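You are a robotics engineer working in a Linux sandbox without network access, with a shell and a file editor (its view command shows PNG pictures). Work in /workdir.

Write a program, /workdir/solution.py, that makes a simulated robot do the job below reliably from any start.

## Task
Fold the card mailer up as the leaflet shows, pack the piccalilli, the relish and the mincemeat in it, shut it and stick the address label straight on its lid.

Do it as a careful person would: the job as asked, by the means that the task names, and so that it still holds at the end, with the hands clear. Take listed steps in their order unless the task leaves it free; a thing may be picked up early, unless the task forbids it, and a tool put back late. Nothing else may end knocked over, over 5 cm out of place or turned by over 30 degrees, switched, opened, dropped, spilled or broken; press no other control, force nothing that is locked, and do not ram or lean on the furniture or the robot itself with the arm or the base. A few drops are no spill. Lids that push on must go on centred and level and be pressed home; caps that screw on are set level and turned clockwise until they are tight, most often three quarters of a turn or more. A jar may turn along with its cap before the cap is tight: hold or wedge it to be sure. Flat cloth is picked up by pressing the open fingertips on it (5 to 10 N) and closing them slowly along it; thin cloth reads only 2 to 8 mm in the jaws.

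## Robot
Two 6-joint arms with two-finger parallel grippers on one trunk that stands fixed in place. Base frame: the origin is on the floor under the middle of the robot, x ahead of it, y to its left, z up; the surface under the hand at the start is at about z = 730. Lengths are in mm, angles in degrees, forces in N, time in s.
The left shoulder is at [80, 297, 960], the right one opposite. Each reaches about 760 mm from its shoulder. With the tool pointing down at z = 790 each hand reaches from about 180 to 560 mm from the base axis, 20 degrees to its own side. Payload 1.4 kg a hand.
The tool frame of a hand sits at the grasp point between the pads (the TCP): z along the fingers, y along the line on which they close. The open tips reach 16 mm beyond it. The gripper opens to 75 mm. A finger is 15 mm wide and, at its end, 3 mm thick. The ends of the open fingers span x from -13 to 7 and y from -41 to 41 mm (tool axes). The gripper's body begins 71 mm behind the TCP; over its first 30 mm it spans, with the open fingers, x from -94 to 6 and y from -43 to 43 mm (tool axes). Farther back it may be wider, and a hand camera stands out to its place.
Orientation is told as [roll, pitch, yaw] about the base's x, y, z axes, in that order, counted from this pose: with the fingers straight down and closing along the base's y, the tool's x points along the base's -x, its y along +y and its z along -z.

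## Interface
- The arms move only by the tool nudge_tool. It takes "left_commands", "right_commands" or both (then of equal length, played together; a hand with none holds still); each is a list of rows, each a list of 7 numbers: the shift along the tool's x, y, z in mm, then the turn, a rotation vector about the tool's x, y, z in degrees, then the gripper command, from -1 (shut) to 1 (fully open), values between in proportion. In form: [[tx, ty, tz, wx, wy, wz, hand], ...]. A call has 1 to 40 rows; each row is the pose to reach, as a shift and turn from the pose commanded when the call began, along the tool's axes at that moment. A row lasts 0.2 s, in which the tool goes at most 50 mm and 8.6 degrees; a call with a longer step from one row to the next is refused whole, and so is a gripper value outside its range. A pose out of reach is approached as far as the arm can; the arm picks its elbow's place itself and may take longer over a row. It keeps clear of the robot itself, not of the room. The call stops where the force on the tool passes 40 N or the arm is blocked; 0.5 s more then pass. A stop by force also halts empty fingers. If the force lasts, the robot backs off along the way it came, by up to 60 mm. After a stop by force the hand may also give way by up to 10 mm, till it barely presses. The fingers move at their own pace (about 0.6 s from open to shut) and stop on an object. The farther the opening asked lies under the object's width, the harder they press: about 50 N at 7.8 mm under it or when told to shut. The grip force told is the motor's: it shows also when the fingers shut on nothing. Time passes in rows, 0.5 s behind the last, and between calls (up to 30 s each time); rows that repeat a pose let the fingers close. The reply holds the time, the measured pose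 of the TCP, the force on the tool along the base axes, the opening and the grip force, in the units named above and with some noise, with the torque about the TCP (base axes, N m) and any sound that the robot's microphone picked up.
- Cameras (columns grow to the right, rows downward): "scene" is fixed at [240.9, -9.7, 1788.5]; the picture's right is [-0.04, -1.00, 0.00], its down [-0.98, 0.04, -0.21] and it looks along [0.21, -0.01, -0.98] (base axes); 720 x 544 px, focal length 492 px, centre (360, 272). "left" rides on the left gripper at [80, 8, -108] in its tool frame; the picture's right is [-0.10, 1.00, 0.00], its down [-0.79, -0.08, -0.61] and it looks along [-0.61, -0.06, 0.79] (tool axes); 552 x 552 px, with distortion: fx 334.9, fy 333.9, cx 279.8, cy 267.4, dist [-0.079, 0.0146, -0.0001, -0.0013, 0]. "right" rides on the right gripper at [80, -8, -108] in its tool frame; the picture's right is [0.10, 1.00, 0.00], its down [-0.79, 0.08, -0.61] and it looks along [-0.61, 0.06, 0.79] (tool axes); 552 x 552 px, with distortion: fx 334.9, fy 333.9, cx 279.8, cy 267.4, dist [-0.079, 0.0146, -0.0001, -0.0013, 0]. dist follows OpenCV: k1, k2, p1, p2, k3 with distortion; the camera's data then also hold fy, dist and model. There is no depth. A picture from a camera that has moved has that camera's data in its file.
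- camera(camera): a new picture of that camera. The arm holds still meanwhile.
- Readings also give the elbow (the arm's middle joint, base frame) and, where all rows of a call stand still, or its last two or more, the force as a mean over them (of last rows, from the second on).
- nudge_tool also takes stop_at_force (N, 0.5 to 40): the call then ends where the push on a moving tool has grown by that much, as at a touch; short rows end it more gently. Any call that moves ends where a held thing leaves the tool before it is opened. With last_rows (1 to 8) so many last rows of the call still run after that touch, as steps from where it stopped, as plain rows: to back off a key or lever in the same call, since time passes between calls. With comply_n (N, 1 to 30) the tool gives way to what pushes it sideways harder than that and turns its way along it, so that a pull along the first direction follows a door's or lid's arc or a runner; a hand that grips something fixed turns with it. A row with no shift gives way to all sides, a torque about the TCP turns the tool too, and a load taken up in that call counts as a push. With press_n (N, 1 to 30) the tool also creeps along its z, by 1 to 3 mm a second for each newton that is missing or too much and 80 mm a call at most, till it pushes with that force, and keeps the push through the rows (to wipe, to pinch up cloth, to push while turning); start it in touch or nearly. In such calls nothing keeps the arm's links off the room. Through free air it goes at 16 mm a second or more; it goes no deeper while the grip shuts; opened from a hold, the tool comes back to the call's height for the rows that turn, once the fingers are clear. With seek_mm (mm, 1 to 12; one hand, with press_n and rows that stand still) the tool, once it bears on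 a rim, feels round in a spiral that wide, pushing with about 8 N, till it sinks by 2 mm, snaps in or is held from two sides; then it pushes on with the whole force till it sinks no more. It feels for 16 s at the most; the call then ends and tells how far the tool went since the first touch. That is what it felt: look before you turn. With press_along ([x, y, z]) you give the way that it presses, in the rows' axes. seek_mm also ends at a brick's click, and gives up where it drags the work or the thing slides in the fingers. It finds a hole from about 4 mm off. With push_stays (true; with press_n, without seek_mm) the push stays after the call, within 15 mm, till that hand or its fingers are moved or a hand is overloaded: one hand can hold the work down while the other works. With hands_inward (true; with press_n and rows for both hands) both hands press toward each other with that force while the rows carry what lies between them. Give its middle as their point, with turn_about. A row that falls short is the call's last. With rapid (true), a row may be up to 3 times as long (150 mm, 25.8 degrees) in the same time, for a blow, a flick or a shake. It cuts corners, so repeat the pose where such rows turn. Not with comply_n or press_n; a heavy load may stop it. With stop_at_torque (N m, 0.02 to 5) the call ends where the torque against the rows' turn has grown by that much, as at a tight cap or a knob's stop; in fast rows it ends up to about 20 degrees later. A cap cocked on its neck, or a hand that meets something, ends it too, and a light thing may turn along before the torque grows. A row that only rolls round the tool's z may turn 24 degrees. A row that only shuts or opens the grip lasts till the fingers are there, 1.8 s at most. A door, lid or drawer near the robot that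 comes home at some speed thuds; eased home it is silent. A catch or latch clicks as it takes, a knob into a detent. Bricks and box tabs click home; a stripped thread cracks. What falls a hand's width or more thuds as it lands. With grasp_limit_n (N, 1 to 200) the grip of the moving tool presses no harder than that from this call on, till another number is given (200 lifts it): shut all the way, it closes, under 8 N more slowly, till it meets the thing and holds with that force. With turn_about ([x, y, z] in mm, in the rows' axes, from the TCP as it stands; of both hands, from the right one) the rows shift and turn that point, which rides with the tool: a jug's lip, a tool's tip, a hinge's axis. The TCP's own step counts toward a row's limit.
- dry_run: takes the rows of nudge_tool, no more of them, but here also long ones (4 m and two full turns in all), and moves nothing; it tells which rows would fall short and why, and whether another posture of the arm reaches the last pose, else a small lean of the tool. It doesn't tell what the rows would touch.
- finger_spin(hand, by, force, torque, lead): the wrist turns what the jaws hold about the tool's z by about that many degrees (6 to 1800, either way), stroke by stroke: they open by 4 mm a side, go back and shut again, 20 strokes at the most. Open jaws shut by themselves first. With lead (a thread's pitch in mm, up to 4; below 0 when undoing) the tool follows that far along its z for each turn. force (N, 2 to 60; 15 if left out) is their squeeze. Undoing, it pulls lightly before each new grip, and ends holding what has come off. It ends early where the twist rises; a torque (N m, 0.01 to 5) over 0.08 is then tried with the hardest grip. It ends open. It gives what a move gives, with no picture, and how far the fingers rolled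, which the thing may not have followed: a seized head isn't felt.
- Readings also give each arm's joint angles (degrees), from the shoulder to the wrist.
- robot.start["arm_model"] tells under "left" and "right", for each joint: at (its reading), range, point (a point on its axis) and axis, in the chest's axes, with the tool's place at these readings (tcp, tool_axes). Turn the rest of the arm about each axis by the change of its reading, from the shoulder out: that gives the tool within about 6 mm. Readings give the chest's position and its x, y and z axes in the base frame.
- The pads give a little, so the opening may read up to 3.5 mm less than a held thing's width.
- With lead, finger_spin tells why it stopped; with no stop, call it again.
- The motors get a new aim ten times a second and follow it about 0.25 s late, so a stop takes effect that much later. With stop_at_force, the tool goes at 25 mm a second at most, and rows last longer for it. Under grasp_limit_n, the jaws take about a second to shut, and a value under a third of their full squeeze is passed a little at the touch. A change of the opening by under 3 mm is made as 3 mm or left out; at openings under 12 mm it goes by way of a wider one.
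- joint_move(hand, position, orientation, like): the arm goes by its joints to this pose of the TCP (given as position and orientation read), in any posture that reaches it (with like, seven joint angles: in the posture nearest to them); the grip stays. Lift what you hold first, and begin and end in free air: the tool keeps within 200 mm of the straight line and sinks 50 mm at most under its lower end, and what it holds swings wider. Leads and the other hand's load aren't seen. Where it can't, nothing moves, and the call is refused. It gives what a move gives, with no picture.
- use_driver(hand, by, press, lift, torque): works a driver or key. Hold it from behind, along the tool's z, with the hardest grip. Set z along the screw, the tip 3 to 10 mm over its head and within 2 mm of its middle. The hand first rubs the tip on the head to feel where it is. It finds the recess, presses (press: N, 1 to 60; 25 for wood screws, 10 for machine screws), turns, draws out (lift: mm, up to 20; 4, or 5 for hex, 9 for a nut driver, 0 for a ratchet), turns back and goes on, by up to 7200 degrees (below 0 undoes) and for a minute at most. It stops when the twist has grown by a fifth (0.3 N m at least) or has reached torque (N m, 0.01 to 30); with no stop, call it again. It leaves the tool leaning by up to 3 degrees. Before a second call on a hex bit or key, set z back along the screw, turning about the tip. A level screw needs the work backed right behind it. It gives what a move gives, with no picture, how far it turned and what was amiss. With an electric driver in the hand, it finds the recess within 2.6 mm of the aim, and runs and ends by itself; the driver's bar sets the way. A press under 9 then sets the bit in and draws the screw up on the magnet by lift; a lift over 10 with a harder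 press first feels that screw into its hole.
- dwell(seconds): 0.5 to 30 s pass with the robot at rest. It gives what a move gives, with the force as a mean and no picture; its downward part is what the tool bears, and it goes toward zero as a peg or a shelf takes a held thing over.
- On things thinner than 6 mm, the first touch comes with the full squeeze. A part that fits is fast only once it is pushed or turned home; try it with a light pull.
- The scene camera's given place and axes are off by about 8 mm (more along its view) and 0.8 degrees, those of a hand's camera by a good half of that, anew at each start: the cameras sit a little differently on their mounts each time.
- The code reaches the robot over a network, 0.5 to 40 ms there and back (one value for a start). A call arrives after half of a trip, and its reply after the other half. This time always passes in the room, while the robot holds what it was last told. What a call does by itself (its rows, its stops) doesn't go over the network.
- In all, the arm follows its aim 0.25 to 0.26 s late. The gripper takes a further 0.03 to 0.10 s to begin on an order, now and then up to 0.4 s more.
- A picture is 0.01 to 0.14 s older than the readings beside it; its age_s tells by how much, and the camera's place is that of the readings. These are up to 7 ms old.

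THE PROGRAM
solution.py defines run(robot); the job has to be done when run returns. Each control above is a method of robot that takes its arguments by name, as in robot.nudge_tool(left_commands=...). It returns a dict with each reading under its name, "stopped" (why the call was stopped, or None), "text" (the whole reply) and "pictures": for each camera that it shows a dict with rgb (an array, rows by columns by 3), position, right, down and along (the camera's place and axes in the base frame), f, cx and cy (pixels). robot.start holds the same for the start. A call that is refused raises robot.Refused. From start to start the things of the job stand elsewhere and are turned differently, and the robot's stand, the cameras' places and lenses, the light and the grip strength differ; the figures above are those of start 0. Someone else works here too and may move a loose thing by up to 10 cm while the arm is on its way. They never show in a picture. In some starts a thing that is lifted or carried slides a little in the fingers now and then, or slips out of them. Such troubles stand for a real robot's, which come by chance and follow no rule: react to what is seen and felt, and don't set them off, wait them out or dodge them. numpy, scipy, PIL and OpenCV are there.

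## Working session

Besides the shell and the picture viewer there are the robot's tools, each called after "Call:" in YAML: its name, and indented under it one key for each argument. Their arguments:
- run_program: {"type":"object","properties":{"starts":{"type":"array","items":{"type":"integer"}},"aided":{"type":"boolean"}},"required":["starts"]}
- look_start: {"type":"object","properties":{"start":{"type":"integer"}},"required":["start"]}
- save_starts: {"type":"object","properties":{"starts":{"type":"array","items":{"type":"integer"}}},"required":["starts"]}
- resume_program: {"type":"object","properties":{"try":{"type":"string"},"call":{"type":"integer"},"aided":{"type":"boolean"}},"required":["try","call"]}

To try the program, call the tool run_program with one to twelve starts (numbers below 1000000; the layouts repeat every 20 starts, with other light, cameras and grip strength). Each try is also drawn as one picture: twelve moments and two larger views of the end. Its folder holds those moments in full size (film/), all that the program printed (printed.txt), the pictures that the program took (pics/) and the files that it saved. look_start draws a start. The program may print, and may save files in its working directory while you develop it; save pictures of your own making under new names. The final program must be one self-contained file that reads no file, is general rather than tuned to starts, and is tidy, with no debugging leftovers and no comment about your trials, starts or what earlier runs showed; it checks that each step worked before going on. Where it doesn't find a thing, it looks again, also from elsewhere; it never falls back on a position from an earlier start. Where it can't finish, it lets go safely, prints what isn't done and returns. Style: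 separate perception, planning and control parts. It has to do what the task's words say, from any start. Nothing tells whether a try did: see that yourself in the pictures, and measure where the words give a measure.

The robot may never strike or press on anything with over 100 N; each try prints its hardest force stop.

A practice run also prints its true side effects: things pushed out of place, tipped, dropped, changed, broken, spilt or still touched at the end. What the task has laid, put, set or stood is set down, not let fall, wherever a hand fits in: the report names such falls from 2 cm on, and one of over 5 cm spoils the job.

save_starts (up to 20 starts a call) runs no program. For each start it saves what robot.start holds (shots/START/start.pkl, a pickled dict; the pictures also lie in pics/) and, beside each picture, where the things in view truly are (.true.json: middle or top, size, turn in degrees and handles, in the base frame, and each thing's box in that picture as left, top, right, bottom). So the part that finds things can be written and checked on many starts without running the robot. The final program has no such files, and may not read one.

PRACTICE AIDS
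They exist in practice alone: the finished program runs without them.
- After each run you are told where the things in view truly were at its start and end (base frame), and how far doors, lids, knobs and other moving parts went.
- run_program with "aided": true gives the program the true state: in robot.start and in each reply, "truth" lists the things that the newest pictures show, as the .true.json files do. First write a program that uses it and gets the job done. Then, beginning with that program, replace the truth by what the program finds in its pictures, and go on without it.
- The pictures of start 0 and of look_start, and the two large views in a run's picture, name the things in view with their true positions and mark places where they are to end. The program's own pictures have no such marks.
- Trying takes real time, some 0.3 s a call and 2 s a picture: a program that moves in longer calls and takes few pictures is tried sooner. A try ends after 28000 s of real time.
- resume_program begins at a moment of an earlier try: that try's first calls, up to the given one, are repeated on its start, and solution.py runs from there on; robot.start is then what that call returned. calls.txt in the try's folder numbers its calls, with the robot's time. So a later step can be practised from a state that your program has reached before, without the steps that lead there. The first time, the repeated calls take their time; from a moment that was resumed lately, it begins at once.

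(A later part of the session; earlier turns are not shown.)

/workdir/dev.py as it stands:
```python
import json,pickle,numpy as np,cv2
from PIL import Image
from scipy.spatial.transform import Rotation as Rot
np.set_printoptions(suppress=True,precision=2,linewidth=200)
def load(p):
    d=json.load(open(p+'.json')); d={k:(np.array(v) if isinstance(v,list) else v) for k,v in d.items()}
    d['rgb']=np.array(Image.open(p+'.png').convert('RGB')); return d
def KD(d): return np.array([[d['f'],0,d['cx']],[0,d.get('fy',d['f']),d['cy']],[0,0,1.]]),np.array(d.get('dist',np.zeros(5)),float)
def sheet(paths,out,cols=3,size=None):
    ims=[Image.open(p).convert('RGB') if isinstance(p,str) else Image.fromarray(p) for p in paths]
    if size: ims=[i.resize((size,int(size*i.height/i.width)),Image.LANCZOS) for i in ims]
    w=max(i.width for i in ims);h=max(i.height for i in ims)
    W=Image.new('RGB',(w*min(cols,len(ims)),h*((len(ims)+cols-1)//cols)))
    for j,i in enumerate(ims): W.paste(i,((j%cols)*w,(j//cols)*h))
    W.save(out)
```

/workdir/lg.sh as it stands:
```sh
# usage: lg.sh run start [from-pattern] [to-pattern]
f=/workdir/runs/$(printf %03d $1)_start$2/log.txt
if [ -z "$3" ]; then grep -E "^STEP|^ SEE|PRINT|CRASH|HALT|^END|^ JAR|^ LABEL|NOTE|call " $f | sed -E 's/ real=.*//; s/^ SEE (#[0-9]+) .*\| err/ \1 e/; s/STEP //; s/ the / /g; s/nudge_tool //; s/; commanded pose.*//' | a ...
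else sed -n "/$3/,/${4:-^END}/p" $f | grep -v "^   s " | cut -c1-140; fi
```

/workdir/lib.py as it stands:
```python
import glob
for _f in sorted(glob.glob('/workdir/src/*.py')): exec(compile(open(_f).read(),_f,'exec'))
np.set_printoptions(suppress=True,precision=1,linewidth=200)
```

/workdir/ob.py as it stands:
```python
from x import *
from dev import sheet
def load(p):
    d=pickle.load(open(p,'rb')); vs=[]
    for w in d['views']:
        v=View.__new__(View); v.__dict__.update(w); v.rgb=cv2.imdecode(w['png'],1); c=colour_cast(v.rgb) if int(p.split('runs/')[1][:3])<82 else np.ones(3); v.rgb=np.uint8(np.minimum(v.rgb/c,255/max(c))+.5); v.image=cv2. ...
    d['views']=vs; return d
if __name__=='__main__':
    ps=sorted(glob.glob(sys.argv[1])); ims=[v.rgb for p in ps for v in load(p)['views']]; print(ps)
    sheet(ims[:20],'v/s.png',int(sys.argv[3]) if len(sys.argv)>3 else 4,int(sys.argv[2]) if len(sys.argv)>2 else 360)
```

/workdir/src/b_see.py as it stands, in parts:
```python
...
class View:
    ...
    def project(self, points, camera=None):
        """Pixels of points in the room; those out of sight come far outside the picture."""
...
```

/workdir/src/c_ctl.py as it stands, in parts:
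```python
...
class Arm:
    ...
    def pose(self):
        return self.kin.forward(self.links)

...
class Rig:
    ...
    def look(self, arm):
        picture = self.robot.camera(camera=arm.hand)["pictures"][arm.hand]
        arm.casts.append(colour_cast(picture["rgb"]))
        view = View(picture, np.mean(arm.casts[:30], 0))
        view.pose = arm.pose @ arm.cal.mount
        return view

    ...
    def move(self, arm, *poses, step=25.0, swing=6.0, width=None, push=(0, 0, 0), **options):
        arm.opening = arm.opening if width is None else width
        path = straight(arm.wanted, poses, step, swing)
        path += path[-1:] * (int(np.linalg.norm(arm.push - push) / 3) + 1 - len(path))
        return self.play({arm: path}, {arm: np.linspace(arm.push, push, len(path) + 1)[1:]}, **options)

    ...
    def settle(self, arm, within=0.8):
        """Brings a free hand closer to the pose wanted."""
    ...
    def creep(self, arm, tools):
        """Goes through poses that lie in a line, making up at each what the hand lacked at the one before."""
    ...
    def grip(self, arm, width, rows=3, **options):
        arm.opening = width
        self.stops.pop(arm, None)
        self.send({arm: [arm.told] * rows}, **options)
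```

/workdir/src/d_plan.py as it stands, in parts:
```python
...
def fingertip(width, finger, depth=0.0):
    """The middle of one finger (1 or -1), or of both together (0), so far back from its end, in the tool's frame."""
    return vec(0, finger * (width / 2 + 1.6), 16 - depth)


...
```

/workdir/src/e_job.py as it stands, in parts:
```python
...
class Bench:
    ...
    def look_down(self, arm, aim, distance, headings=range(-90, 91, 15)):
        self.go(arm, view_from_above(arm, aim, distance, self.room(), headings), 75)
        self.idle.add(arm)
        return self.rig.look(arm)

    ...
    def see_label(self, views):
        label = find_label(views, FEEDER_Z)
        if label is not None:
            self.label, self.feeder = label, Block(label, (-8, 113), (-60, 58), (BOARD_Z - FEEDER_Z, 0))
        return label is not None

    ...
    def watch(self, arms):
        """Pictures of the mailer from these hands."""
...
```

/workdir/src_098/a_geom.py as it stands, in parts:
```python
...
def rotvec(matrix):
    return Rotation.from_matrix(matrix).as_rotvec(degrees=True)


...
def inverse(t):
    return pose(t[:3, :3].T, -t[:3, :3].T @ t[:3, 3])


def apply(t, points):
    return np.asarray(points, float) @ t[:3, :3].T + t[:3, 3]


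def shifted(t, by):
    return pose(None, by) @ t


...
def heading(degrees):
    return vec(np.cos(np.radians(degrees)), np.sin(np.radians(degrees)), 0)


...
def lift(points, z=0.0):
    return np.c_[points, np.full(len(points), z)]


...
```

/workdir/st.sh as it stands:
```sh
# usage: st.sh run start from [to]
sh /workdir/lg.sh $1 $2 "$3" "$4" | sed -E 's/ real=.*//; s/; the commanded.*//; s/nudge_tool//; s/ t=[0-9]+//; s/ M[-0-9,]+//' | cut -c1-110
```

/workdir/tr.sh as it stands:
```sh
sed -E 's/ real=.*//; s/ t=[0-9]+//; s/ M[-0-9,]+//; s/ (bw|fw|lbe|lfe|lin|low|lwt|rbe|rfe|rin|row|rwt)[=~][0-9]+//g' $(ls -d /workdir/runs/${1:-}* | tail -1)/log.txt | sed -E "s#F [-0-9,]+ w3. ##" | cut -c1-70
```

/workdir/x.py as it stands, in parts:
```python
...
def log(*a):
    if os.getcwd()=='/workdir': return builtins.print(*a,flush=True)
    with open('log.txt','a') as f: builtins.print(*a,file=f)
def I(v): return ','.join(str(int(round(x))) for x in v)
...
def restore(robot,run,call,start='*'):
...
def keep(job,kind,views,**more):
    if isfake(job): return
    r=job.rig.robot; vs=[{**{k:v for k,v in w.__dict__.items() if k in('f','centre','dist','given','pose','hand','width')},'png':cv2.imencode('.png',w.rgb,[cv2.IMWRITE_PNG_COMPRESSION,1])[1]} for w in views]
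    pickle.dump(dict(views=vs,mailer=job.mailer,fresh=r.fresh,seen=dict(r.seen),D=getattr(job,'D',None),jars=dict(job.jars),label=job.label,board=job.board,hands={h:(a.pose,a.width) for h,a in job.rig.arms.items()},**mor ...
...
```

Call:
resume_program:
  try: "102_start305"
  call: 390
  aided: true

```text
start 305: the program ran to its end; ended at 1286 s after 205 calls; force stops 0; side effects: none; picture: runs/107_start305/film.png
truly, at the start (base frame, mm): card mailer middle [295.0, -37.0, 740.0], turned -91.0 degrees; piccalilli middle [271.0, 256.0, 758.0], turned -127.0 degrees; card mailer inside top [299.0, -37.0, 742.0], turned -91.0 degrees; relish middle [266.0, 326.0, 758.0], turned -175.0 degrees; mincemeat middle [476.0, 251.0, 758.0], turned -76.0 degrees; address label middle [407.0, -373.0, 814.0], turned -91.0 degrees; card mailer left inner wall middle [297.0, 139.0, 740.0], turned to -0.0 degrees (shut 90.0, open 0.0); card mailer left wall top middle [297.0, 110.0, 740.0], turned to -0.0 degrees (shut 90.0, open 0.0); card mailer front wall middle [217.0, -36.0, 740.0], turned to 0.0 degrees (shut 90.0, open 0.0); card mailer left back ear middle [373.0, 72.0, 740.0], turned to 0.0 degrees (shut 90.0, open 0.0); card mailer left outer wall middle [296.0, 81.0, 740.0], turned to 0.0 degrees (shut 90.0, open 0.0); card mailer right front ear middle [217.0, -146.0, 740.0], turned to -0.0 degrees (shut 90.0, open 0.0); card mailer right outer wall middle [293.0, -154.0, 740.0], turned to 0.0 degrees (shut 90.0, open 0.0); card mailer back wall middle [373.0, -38.0, 740.0], turned to -0.0 degrees (shut 90.0, open 0.0); parcel project board middle [362.0, -38.0, 734.0], turned -91.0 degrees; card mailer left lid wing middle [451.0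, 60.0, 740.0], turned to 0.0 degrees (shut 90.0, open 0.0)
truly, at the end (base frame, mm): address label middle [407.0, -374.0, 814.0], turned -91.0 degrees; card mailer right wall top middle [378.0, -45.0, 794.0], turned to 89.9 degrees (shut 90.0, open 0.0); card mailer left wall top middle [384.0, 130.0, 793.0], turned to 90.5 degrees (shut 90.0, open 0.0); card mailer right lid wing middle [379.0, -37.0, 772.0], turned to 91.0 degrees (shut 90.0, open 0.0); card mailer left lid wing middle [384.0, 122.0, 772.0], turned to 89.6 degrees (shut 90.0, open 0.0); card mailer right outer wall middle [378.0, -48.0, 767.0], turned to 89.5 degrees (shut 90.0, open 0.0); card mailer right inner wall middle [378.0, -41.0, 768.0], turned to 89.3 degrees (shut 90.0, open 0.0); card mailer left outer wall middle [384.0, 134.0, 767.0], turned to 89.5 degrees (shut 90.0, open 0.0); card mailer left inner wall middle [384.0, 126.0, 768.0], turned to 88.7 degrees (shut 90.0, open 0.0); card mailer lid middle [382.0, 43.0, 791.0], turned to 91.5 degrees (shut 90.0, open 0.0); card mailer front wall middle [329.0, 44.0, 767.0], turned to 89.3 degrees (shut 90.0, open 0.0); card mailer tuck flap middle [332.0, 44.0, 766.0], turned to 88.0 degrees (shut 90.0, open 0.0); parcel project board middle [362.0, -38.0, 734.0], turned -91.0 degrees; card mailer back wall middle [432.0, 41.0, 767.0], turned to 91.1 degrees (shut 90.0, open 0.0); label feeder middle [459.0, -374.0, 776.0], turned -91.0 degrees; mailer leaflet middle [731.0, -27.0, 863.0], turned -85.0 degrees
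truly, parts that move: card mailer left inner wall turns from 90 (shut) to 0 (open) degrees: -0 at the start, -0 to 88.7 on the way, 88.7 at the end; card mailer left wall top turns from 90 (shut) to 0 (open) degrees: -0 at the start, -0 to 90.6 on the way, 90.5 at the end; card mailer front wall turns from 90 (shut) to 0 (open) degrees: 0 at the start, 0 to 90.7 on the way, 89.3 at the end; card mailer left back ear turns from 90 (shut) to 0 (open) degrees: 0 at the start, 0 to 90 on the way, 89.4 at the end; card mailer left outer wall turns from 90 (shut) to 0 (open) degrees: 0 at the start, 0 to 90.5 on the way, 89.5 at the end; card mailer right front ear turns from 90 (shut) to 0 (open) degrees: -0 at the start, -0 to 89.4 on the way, 89.4 at the end; card mailer right outer wall turns from 90 (shut) to 0 (open) degrees: 0 at the start, 0 to 89.5 on the way, 89.5 at the end; card mailer back wall turns from 90 (shut) to 0 (open) degrees: -0 at the start, -0 to 91.1 on the way, 91.1 at the end
```

```bash
cd /workdir; sh st.sh 107 305 STEP "STEP fold the left wing" | sed '/STEP fold the left wing/q'; sh tr.sh | sed -n '/STEP shut/,$p'
```

```text
STEP pack the relish #390
 JAR #392 reli 314,240,739  fit 3 err -1,-1,-2 tilt 90
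 JAR #396 reli 319,259,761 LYING fit 3 err 3,18,20 tilt 90
   plan l 88 |-101/29/78 -90/30/-90
   plan l 27 |-101/24/78 80/50/80
  gripped l -54,234,22 m 0,1,0 F -1,-1,2 w41 y-90 t0 bw=89 fw=89 lbe=89 lfe=89 lin=89 low=90 lwt=91 lid=-22 rw
  set l -30,314,32 m -4,0,0 F 0,0,-2 w41 rin=89 row=90
 JAR #408 reli 333,305,737  fit 5 err -3,-3,-2 
STEP pack the relish #408
 JAR #410 reli 334,307,739  fit 0 err -2,-1,0 
 JAR #414 reli 335,307,739  fit 0 err -1,-1,0 
   plan l 2 |0/0/0 -90/0/0
 JAR #418 reli 336,308,739  fit 0 err 0,0,0 
  gripped l -32,311,23 m -1,1,-1 F 0,0,1 w41 
  set l -2,-43,30 m 1,2,4 F 1,0,-4 w41 row=89
 JAR #437 reli in -3,-43  fit 1 err 0,0,0 
 JAR #437 picc in 16,4  fit 2 err 0,1,0 
 SEE #441 y-90 t0 lin=89 low=90 lwt=91 lid=-22 rin=89 row=90 rwt=90 | err -1,-1,0 
STEP pack the mincemeat #441
 JAR #443 minc 478,247,739  fit 0 err -1,-1,0 
 JAR #447 minc 478,247,740  fit 1 err -1,-1,1 
   plan l 5 |0/10/0 -90/10/-90
 JAR #449 minc 478,247,739  fit 0 err 0,-1,0 
  gripped l 116,250,26 m 6,1,1 F 0,0,0 w41 
  set l -5,41,29 m -2,1,1 F 0,0,-3 w41 bw=91 lid=-18
 JAR #468 minc in -6,46  fit 3 err -1,-4,0 
 JAR #468 reli in -6,-48  fit 0 err 0,0,0 
 JAR #468 picc in 12,-2  fit 1 err -1,-1,0 
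 SEE #471 y-90 t0 lin=89 low=90 lwt=91 lid=-18 rin=89 row=90 rwt=90 | err -1,-1,0 
STEP fold the left wing #471
STEP shut the lid #559
   plan l 21 |88/14/-47 |90/30/82 84/41/102
  hold l -28,93,52 m -3,2,-1 F 0,-1,-18 w0
   s r 83,-24,160 m -1,-3,-9 lid=-21 tf=55
   s r 46,-23,169 m 0,1,-4 lid=-7
   s r 17,-25,170 m 1,-2,4 lid=2 tf=59
   s r -10,-25,150 m -2,0,1 lid=15 tf=74
   s r -21,-25,135 m 1,0,2 lid=22 tf=88
   s r -24,-26,125 m 4,-1,4 lid=26 tf=99
   s r -30,-27,113 m 1,-1,5 lid=34 tf=105
   s r -32,-23,100 m 3,4,3 lid=37 tf=116
   s r -29,-22,94 m 9,1,7 lid=38 tf=123
   s r -34,-21,83 m 6,1,5 lid=48 tf=122
   s r -43,-20,68 m 0,1,1 lid=61 tf=116
   s r -47,-20,57 m -2,0,-1 lid=70 tf=112
   call 579 nudge_tool stopped in row 5 (right hand): the held thing l
   down r -15,-19,71 m -5,1,-6 lid=79 tf=98
   down r -21,-24,60 m -9,-4,-11 lid=88 tf=92
   down r -22,-26,55 m -8,-6,-10 lid=91 tf=88
   down r -21,-26,54 m 0,-6,-3 lid=92
  set r -20,-26,55 m 0,-6,-3 
 SEE #595 y-92 t0 llw=90 lid=92 rlw=91 tf=88 | err -1,-1,0 
STEP stick the label on #595
HALT
END #595
```

```bash
cd /workdir && python - <<'E'
import cv2,numpy as np,glob
ims=[]
for s in (321,320,315):
    f=sorted(glob.glob(f'runs/102_start{s}/pics/*right.png'))[-1]; ims.append(cv2.imread(f)[40:340,100:460])
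r=[]
from ob import *
for s in (321,320,315):
    d=load(sorted(glob.glob(f'runs/102_start{s}/held_label*'))[-1]); v=d['views'][0]
    L=d['hands']['right'][0]@LABEL_IN_HAND; im=np.ascontiguousarray(v.rgb[...,::-1]); c=v.project(L[None,:3,3])[0]
    px=v.project(apply(L,lift(LABEL)))
    im=cv2.resize(cv2.getRectSubPix(im,(180,150),tuple(map(float,c))),(360,300),interpolation=cv2.INTER_CUBIC)
    for p in (px-c+(89.75,74.75))*2: cv2.circle(im,tuple(map(int,p)),2,(0,0,255),-1)
    r.append(im); print(s,d['seen']['address label'])
cv2.imwrite('v/m.png',np.vstack([np.hstack(ims),np.hstack(r)]))
E
grep -h -i "goal\|label" shots/0/pics/000_scene.true.json | cut -c1-200 | head -5; python - <<'E'
import json
d=json.load(open('/workdir/shots/0/pics/000_scene.true.json')); d=d if isinstance(d,list) else d.get('things',d)
print([ {k:v for k,v in t.items() if k!='box'} for t in d if 'label' in t['name'] or t['name'].endswith(' lid')])
E
```

```text
321 {'name': 'address label', 'centre': [379.0, 15.0, 833.0], 'size': [85.0, 62.0, 0.0], 'yaw': -84.0, 'tilt': 31, 'foot_top_z': [808.0, 858.0]}
320 {'name': 'address label', 'centre': [380.0, 20.0, 847.0], 'size': [85.0, 62.0, 0.0], 'yaw': -88.0, 'tilt': 38, 'foot_top_z': [817.0, 877.0]}
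315 {'name': 'address label', 'centre': [391.0, 15.0, 841.0], 'size': [85.0, 62.0, 0.0], 'yaw': -85.0, 'tilt': 19, 'foot_top_z': [823.0, 859.0]}
{"time_s": 0.0, "things": [{"name": "card mailer", "centre": [388.0, 18.0, 740.0], "size": [181.0, 103.0, 3.0], "yaw": -90.0, "tilt": 0, "foot_top_z": [739.0, 742.0], "box": [290, 288, 378, 340]}, {"n
[{'name': 'address label', 'centre': [506.0, -316.0, 814.0], 'size': [85.0, 62.0, 0.0], 'yaw': -90.0, 'tilt': 0, 'foot_top_z': [814.0, 815.0]}]
```

View /workdir/v/m.png

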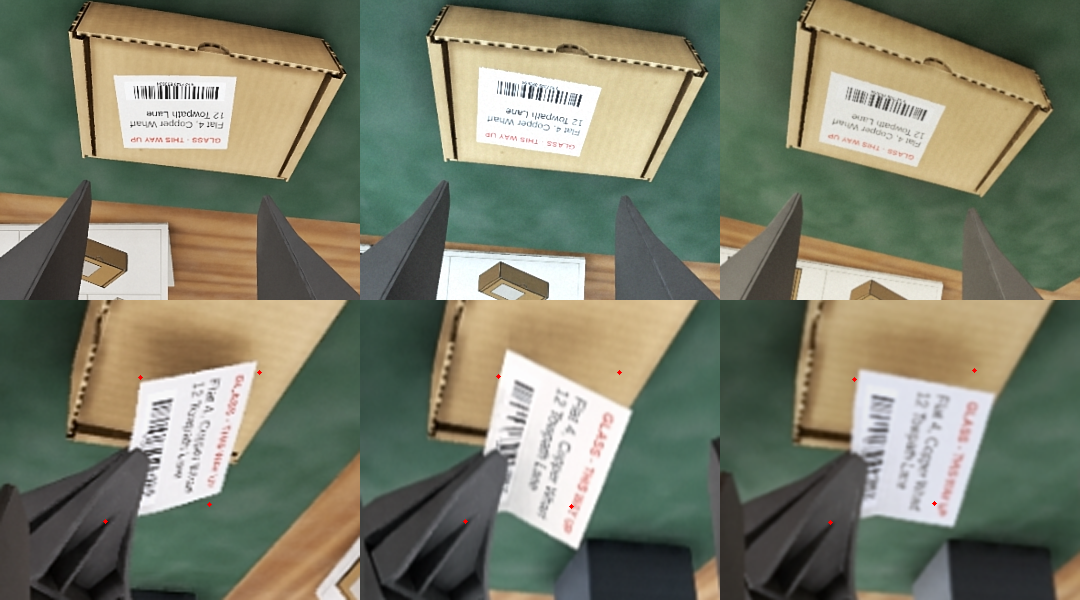

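```bash
cd /workdir && grep "STEP stick" runs/102_start321/log.txt; cat > solution.py <<'E'
import sys; sys.path.insert(0,'/workdir')
from x import *
def run(robot):
    c=int(re.findall(r'STEP stick.* #(\d+)',open('/workdir/runs/102_start321/log.txt').read())[0])
    self=job=restore(robot,102,c,321)
    rig, arm, helper, mailer = self.rig, self.right, self.left, self.mailer
    def L(s,look=False):
        if look: keep(job,'lab',[rig.look(helper),rig.look(arm)])
        t=rig.robot.seen['address label']; log(s,rig.robot.n,I(t['centre']),t['yaw'],t['tilt'],t['foot_top_z'],'w',arm.width,'m',I(arm.miss),I(rotvec(arm.pose[:3,:3]@arm.wanted[:3,:3].T)*10))
    laid = mailer.place @ pose(None, LABEL_SPOT) @ inverse(LABEL_SLIDE) @ LABEL_GRASP
    self.see_label([self.look_down(arm, self.label[:3, 3], 230)])
    grasp, back = shifted(self.label @ LABEL_GRASP, 4 * Z), self.label[:3, :3] @ -heading(LABEL_HEADING)
    arm.tip = fingertip(0, 0)
    self.go(arm, shifted(grasp, 50 * back), 44)
    rig.settle(arm)
    rig.creep(arm, [shifted(grasp, far * back) for far in (30, 14, 0)]); L('at',1)
    rig.grip(arm, 0); L('grip',1)
    for z in (5,12,25,45):
        rig.move(arm, shifted(grasp, vec(-5, 0, 45)*z/45), step=5); L(f'up{z}',z in(12,45))
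    self.go(arm, shifted(laid, 50 * Z), 0, 40)
    rig.settle(arm); self.watch([helper]); L('over',1)
    for z in (20,10,5):
        rig.move(arm, shifted(laid, z * Z), step=4); L(f'down{z}',z==5)
    rig.grip(arm, 8); L('open',1)
    rig.grip(arm, 0); L('regrip',1)
    rig.move(arm, shifted(laid, 20 * Z), step=4); L('lift',1)
E
grep -o '"mailer leaflet[^}]*' shots/*/pics/000_scene.true.json | cut -c1-140 | head -0
```

```text
STEP stick the label on #570 t=1276 real=1693 cpu=89
```

Call:
resume_program:
  try: "102_start321"
  call: 570
  aided: true

```text
start 321: the program ran to its end; ended at 1324 s after 45 calls; force stops 1, the hardest at 40 N; side effects: jp label is still touched; picture: runs/108_start321/film.png
truly, at the start (base frame, mm): card mailer middle [290.0, -125.0, 740.0], turned -90.0 degrees; piccalilli middle [212.0, 118.0, 758.0], turned -69.0 degrees; card mailer inside top [294.0, -125.0, 742.0], turned -90.0 degrees; relish middle [216.0, 194.0, 758.0], turned 151.0 degrees; mincemeat middle [531.0, 205.0, 758.0], turned 2.0 degrees; address label middle [408.0, -460.0, 814.0], turned -90.0 degrees; card mailer left inner wall middle [289.0, 51.0, 740.0], turned to -0.0 degrees (shut 90.0, open 0.0); card mailer left wall top middle [290.0, 22.0, 740.0], turned to -0.0 degrees (shut 90.0, open 0.0); card mailer left outer wall middle [290.0, -8.0, 740.0], turned to 0.0 degrees (shut 90.0, open 0.0); card mailer left back ear middle [366.0, -15.0, 740.0], turned to 0.0 degrees (shut 90.0, open 0.0); card mailer right outer wall middle [291.0, -243.0, 740.0], turned to 0.0 degrees (shut 90.0, open 0.0); card mailer right back ear middle [367.0, -235.0, 740.0], turned to 0.0 degrees (shut 90.0, open 0.0); card mailer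 right wall top middle [291.0, -273.0, 740.0], turned to -0.0 degrees (shut 90.0, open 0.0); card mailer right inner wall middle [291.0, -302.0, 740.0], turned to -0.0 degrees (shut 90.0, open 0.0); card mailer left front ear middle [213.0, -16.0, 740.0], turned to -0.0 degrees (shut 90.0, open 0.0); card mailer back wall middle [368.0, -125.0, 740.0], turned to -0.0 degrees (shut 90.0, open 0.0)
truly, at the end (base frame, mm): card mailer middle [382.0, 40.0, 740.0], turned -91.0 degrees; address label middle [379.0, 20.0, 813.0], turned -91.0 degrees; card mailer lid middle [383.0, 40.0, 791.0], turned to 91.5 degrees (shut 90.0, open 0.0); card mailer tuck flap middle [333.0, 41.0, 766.0], turned to 88.0 degrees (shut 90.0, open 0.0); card mailer front wall middle [330.0, 41.0, 767.0], turned to 89.3 degrees (shut 90.0, open 0.0); card mailer right wall top middle [381.0, -48.0, 794.0], turned to 85.5 degrees (shut 90.0, open 0.0); card mailer right front ear middle [351.0, -47.0, 766.0], turned to 89.4 degrees (shut 90.0, open 0.0); card mailer right inner wall middle [381.0, -44.0, 768.0], turned to 93.7 degrees (shut 90.0, open 0.0); card mailer right outer wall middle [381.0, -51.0, 767.0], turned to 89.5 degrees (shut 90.0, open 0.0); card mailer back wall middle [433.0, 39.0, 767.0], turned to 90.9 degrees (shut 90.0, open 0.0); card mailer left lid wing middle [384.0, 119.0, 772.0], turned to 90.4 degrees (shut 90.0, open 0.0); card mailer left wall top middle [383.0, 128.0, 793.0], turned to 91.8 degrees (shut 90.0, open 0.0); card mailer left inner wall middle [383.0, 124.0, 768.0], turned to 87.4 degrees (shut 90.0, open 0.0); card mailer left outer wall middle [384.0, 131.0, 767.0], turned to 89.5 degrees (shut 90.0, open 0.0); parcel project board middle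 [358.0, -125.0, 734.0], turned -90.0 degrees; mailer leaflet middle [723.0, -161.0, 863.0], turned -81.0 degrees
truly, parts that move: card mailer left inner wall turns from 90 (shut) to 0 (open) degrees: -0 at the start, -0 to 102.8 on the way, 87.4 at the end; card mailer left wall top turns from 90 (shut) to 0 (open) degrees: -0 at the start, -0.2 to 99.2 on the way, 91.8 at the end; card mailer left outer wall turns from 90 (shut) to 0 (open) degrees: 0 at the start, -1.7 to 90.5 on the way, 89.5 at the end; card mailer left back ear turns from 90 (shut) to 0 (open) degrees: 0 at the start, -20.1 to 162 on the way, 89.4 at the end; card mailer right outer wall turns from 90 (shut) to 0 (open) degrees: 0 at the start, 0 to 90.5 on the way, 89.5 at the end; card mailer right back ear turns from 90 (shut) to 0 (open) degrees: 0 at the start, -41.4 to 160.2 on the way, 89.4 at the end; card mailer right wall top turns from 90 (shut) to 0 (open) degrees: -0 at the start, -0 to 98.1 on the way, 85.5 at the end; card mailer right inner wall turns from 90 (shut) to 0 (open) degrees: -0 at the start, -0 to 106.1 on the way, 93.7 at the end
```

```bash
cd /workdir; cat runs/108*/log.txt; cat > t2.py <<'E'
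from ob import *
cols=[]
for p in sorted(glob.glob(f'runs/{sys.argv[1]}*/lab0*')):
    d=load(p); c=apply(d['D'],vec(*d['seen']['address label']['centre'])); col=[]
    for v in d['views']:
        u=v.project(c[None])[0]; r=int(70*v.f[0]/np.linalg.norm(c-v.pose[:3,3]))
        col.append(cv2.resize(cv2.getRectSubPix(v.rgb,(2*r,2*r),tuple(map(float,np.clip(u,0,550)))),(180,180),interpolation=cv2.INTER_AREA))
    cols.append(np.vstack(col))
cv2.imwrite('v/m.png',np.hstack(cols[1:])[...,::-1])
E
python t2.py 108
```

```text
 LABEL True err -1,0,0,0 0
at 581 408,-460,814 -90.0 0 [814.0, 815.0] w 43.7 m 0,-1,0 -1,-1,-3
   call 582 nudge_tool stopped in row 1 (right hand): the force on the tool passed its limit at 40 N (the readings are from after the stop); the commanded pose is now the measured one
grip 584 407,-455,825 -88.0 29 [804.0, 847.0] w 0.3 m 0,0,0 0,0,0
up5 586 406,-454,825 -88.0 29 [803.0, 847.0] w 0.3 m 0,0,-2 4,2,-1
up12 589 407,-453,828 -88.0 30 [804.0, 853.0] w 0.3 m 1,2,-3 4,1,3
up25 590 407,-458,842 -88.0 31 [815.0, 869.0] w 0.3 m 2,-4,-2 -6,-7,0
up45 593 403,-460,853 -88.0 28 [828.0, 877.0] w 0.3 m 0,-1,-3 4,0,-2
over 601 379,19,840 -91.0 27 [817.0, 864.0] w 0.3 m 2,0,3 2,-3,0
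down20 602 383,20,813 -91.0 26 [794.0, 832.0] w 0.3 m 3,0,1 -3,-1,-3
down10 603 383,20,808 -91.0 19 [793.0, 822.0] w 0.3 m 3,-1,1 -2,-3,-5
down5 606 383,21,805 -91.0 18 [792.0, 817.0] w 0.3 m 3,0,1 -1,-3,-4
open 609 382,21,803 -91.0 18 [792.0, 813.0] w 8.7 m 3,0,1 -1,-3,-3
regrip 612 381,23,807 -91.0 25 [792.0, 823.0] w 0.3 m 3,1,1 -1,-3,-2
lift 615 379,20,813 -91.0 25 [791.0, 834.0] w 0.3 m 0,-2,-2 -3,-3,-3
```

View /workdir/v/m.png

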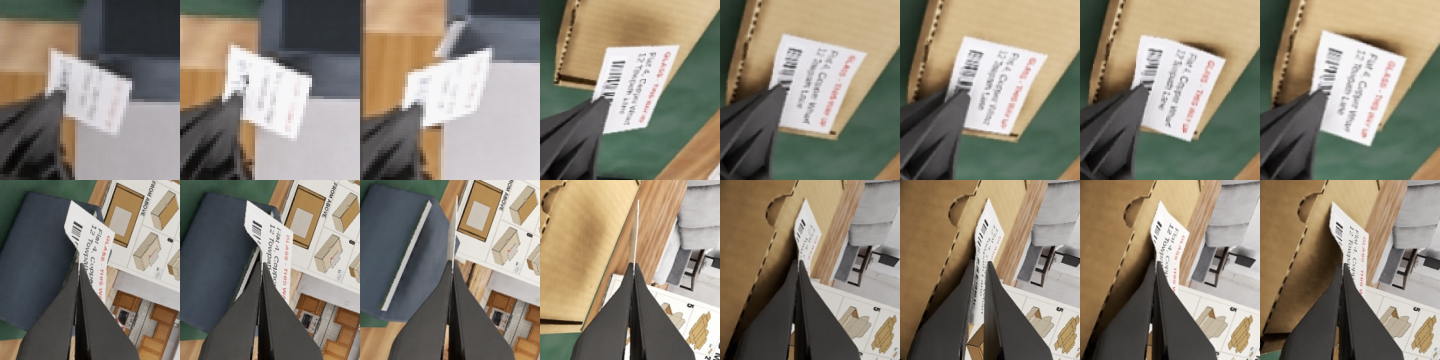

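```bash
cd /workdir; ls; wc -l src/*.py; ls runs | tail -20
```

```text
__pycache__
all.sh
build.py
col.py
dev.py
dev_resume.py
dev_solution.py
ed.py
fj.py
fm.py
lagck.py
last.sh
lay.py
lg.sh
lib.py
mont.py
ob.py
one.sh
pics
runs
sets.sh
sh.py
shots
solution.py
src
src_080
src_088
src_092
src_098
st.sh
start0
sw.py
t.py
t2.py
tab.py
tab2.py
tr.sh
v
x.py
   321 src/a_geom.py
   294 src/b_see.py
   223 src/b_see2.py
   177 src/b_see3.py
   272 src/c_ctl.py
   743 src/d_plan.py
   891 src/e_job.py
  2921 total
100_start79
101_start315
102_start305
102_start306
102_start307
102_start311
102_start312
102_start315
102_start316
102_start317
102_start318
102_start319
102_start320
102_start321
103_start315
104_start315
105_start315
106_start305
107_start305
108_start321
```

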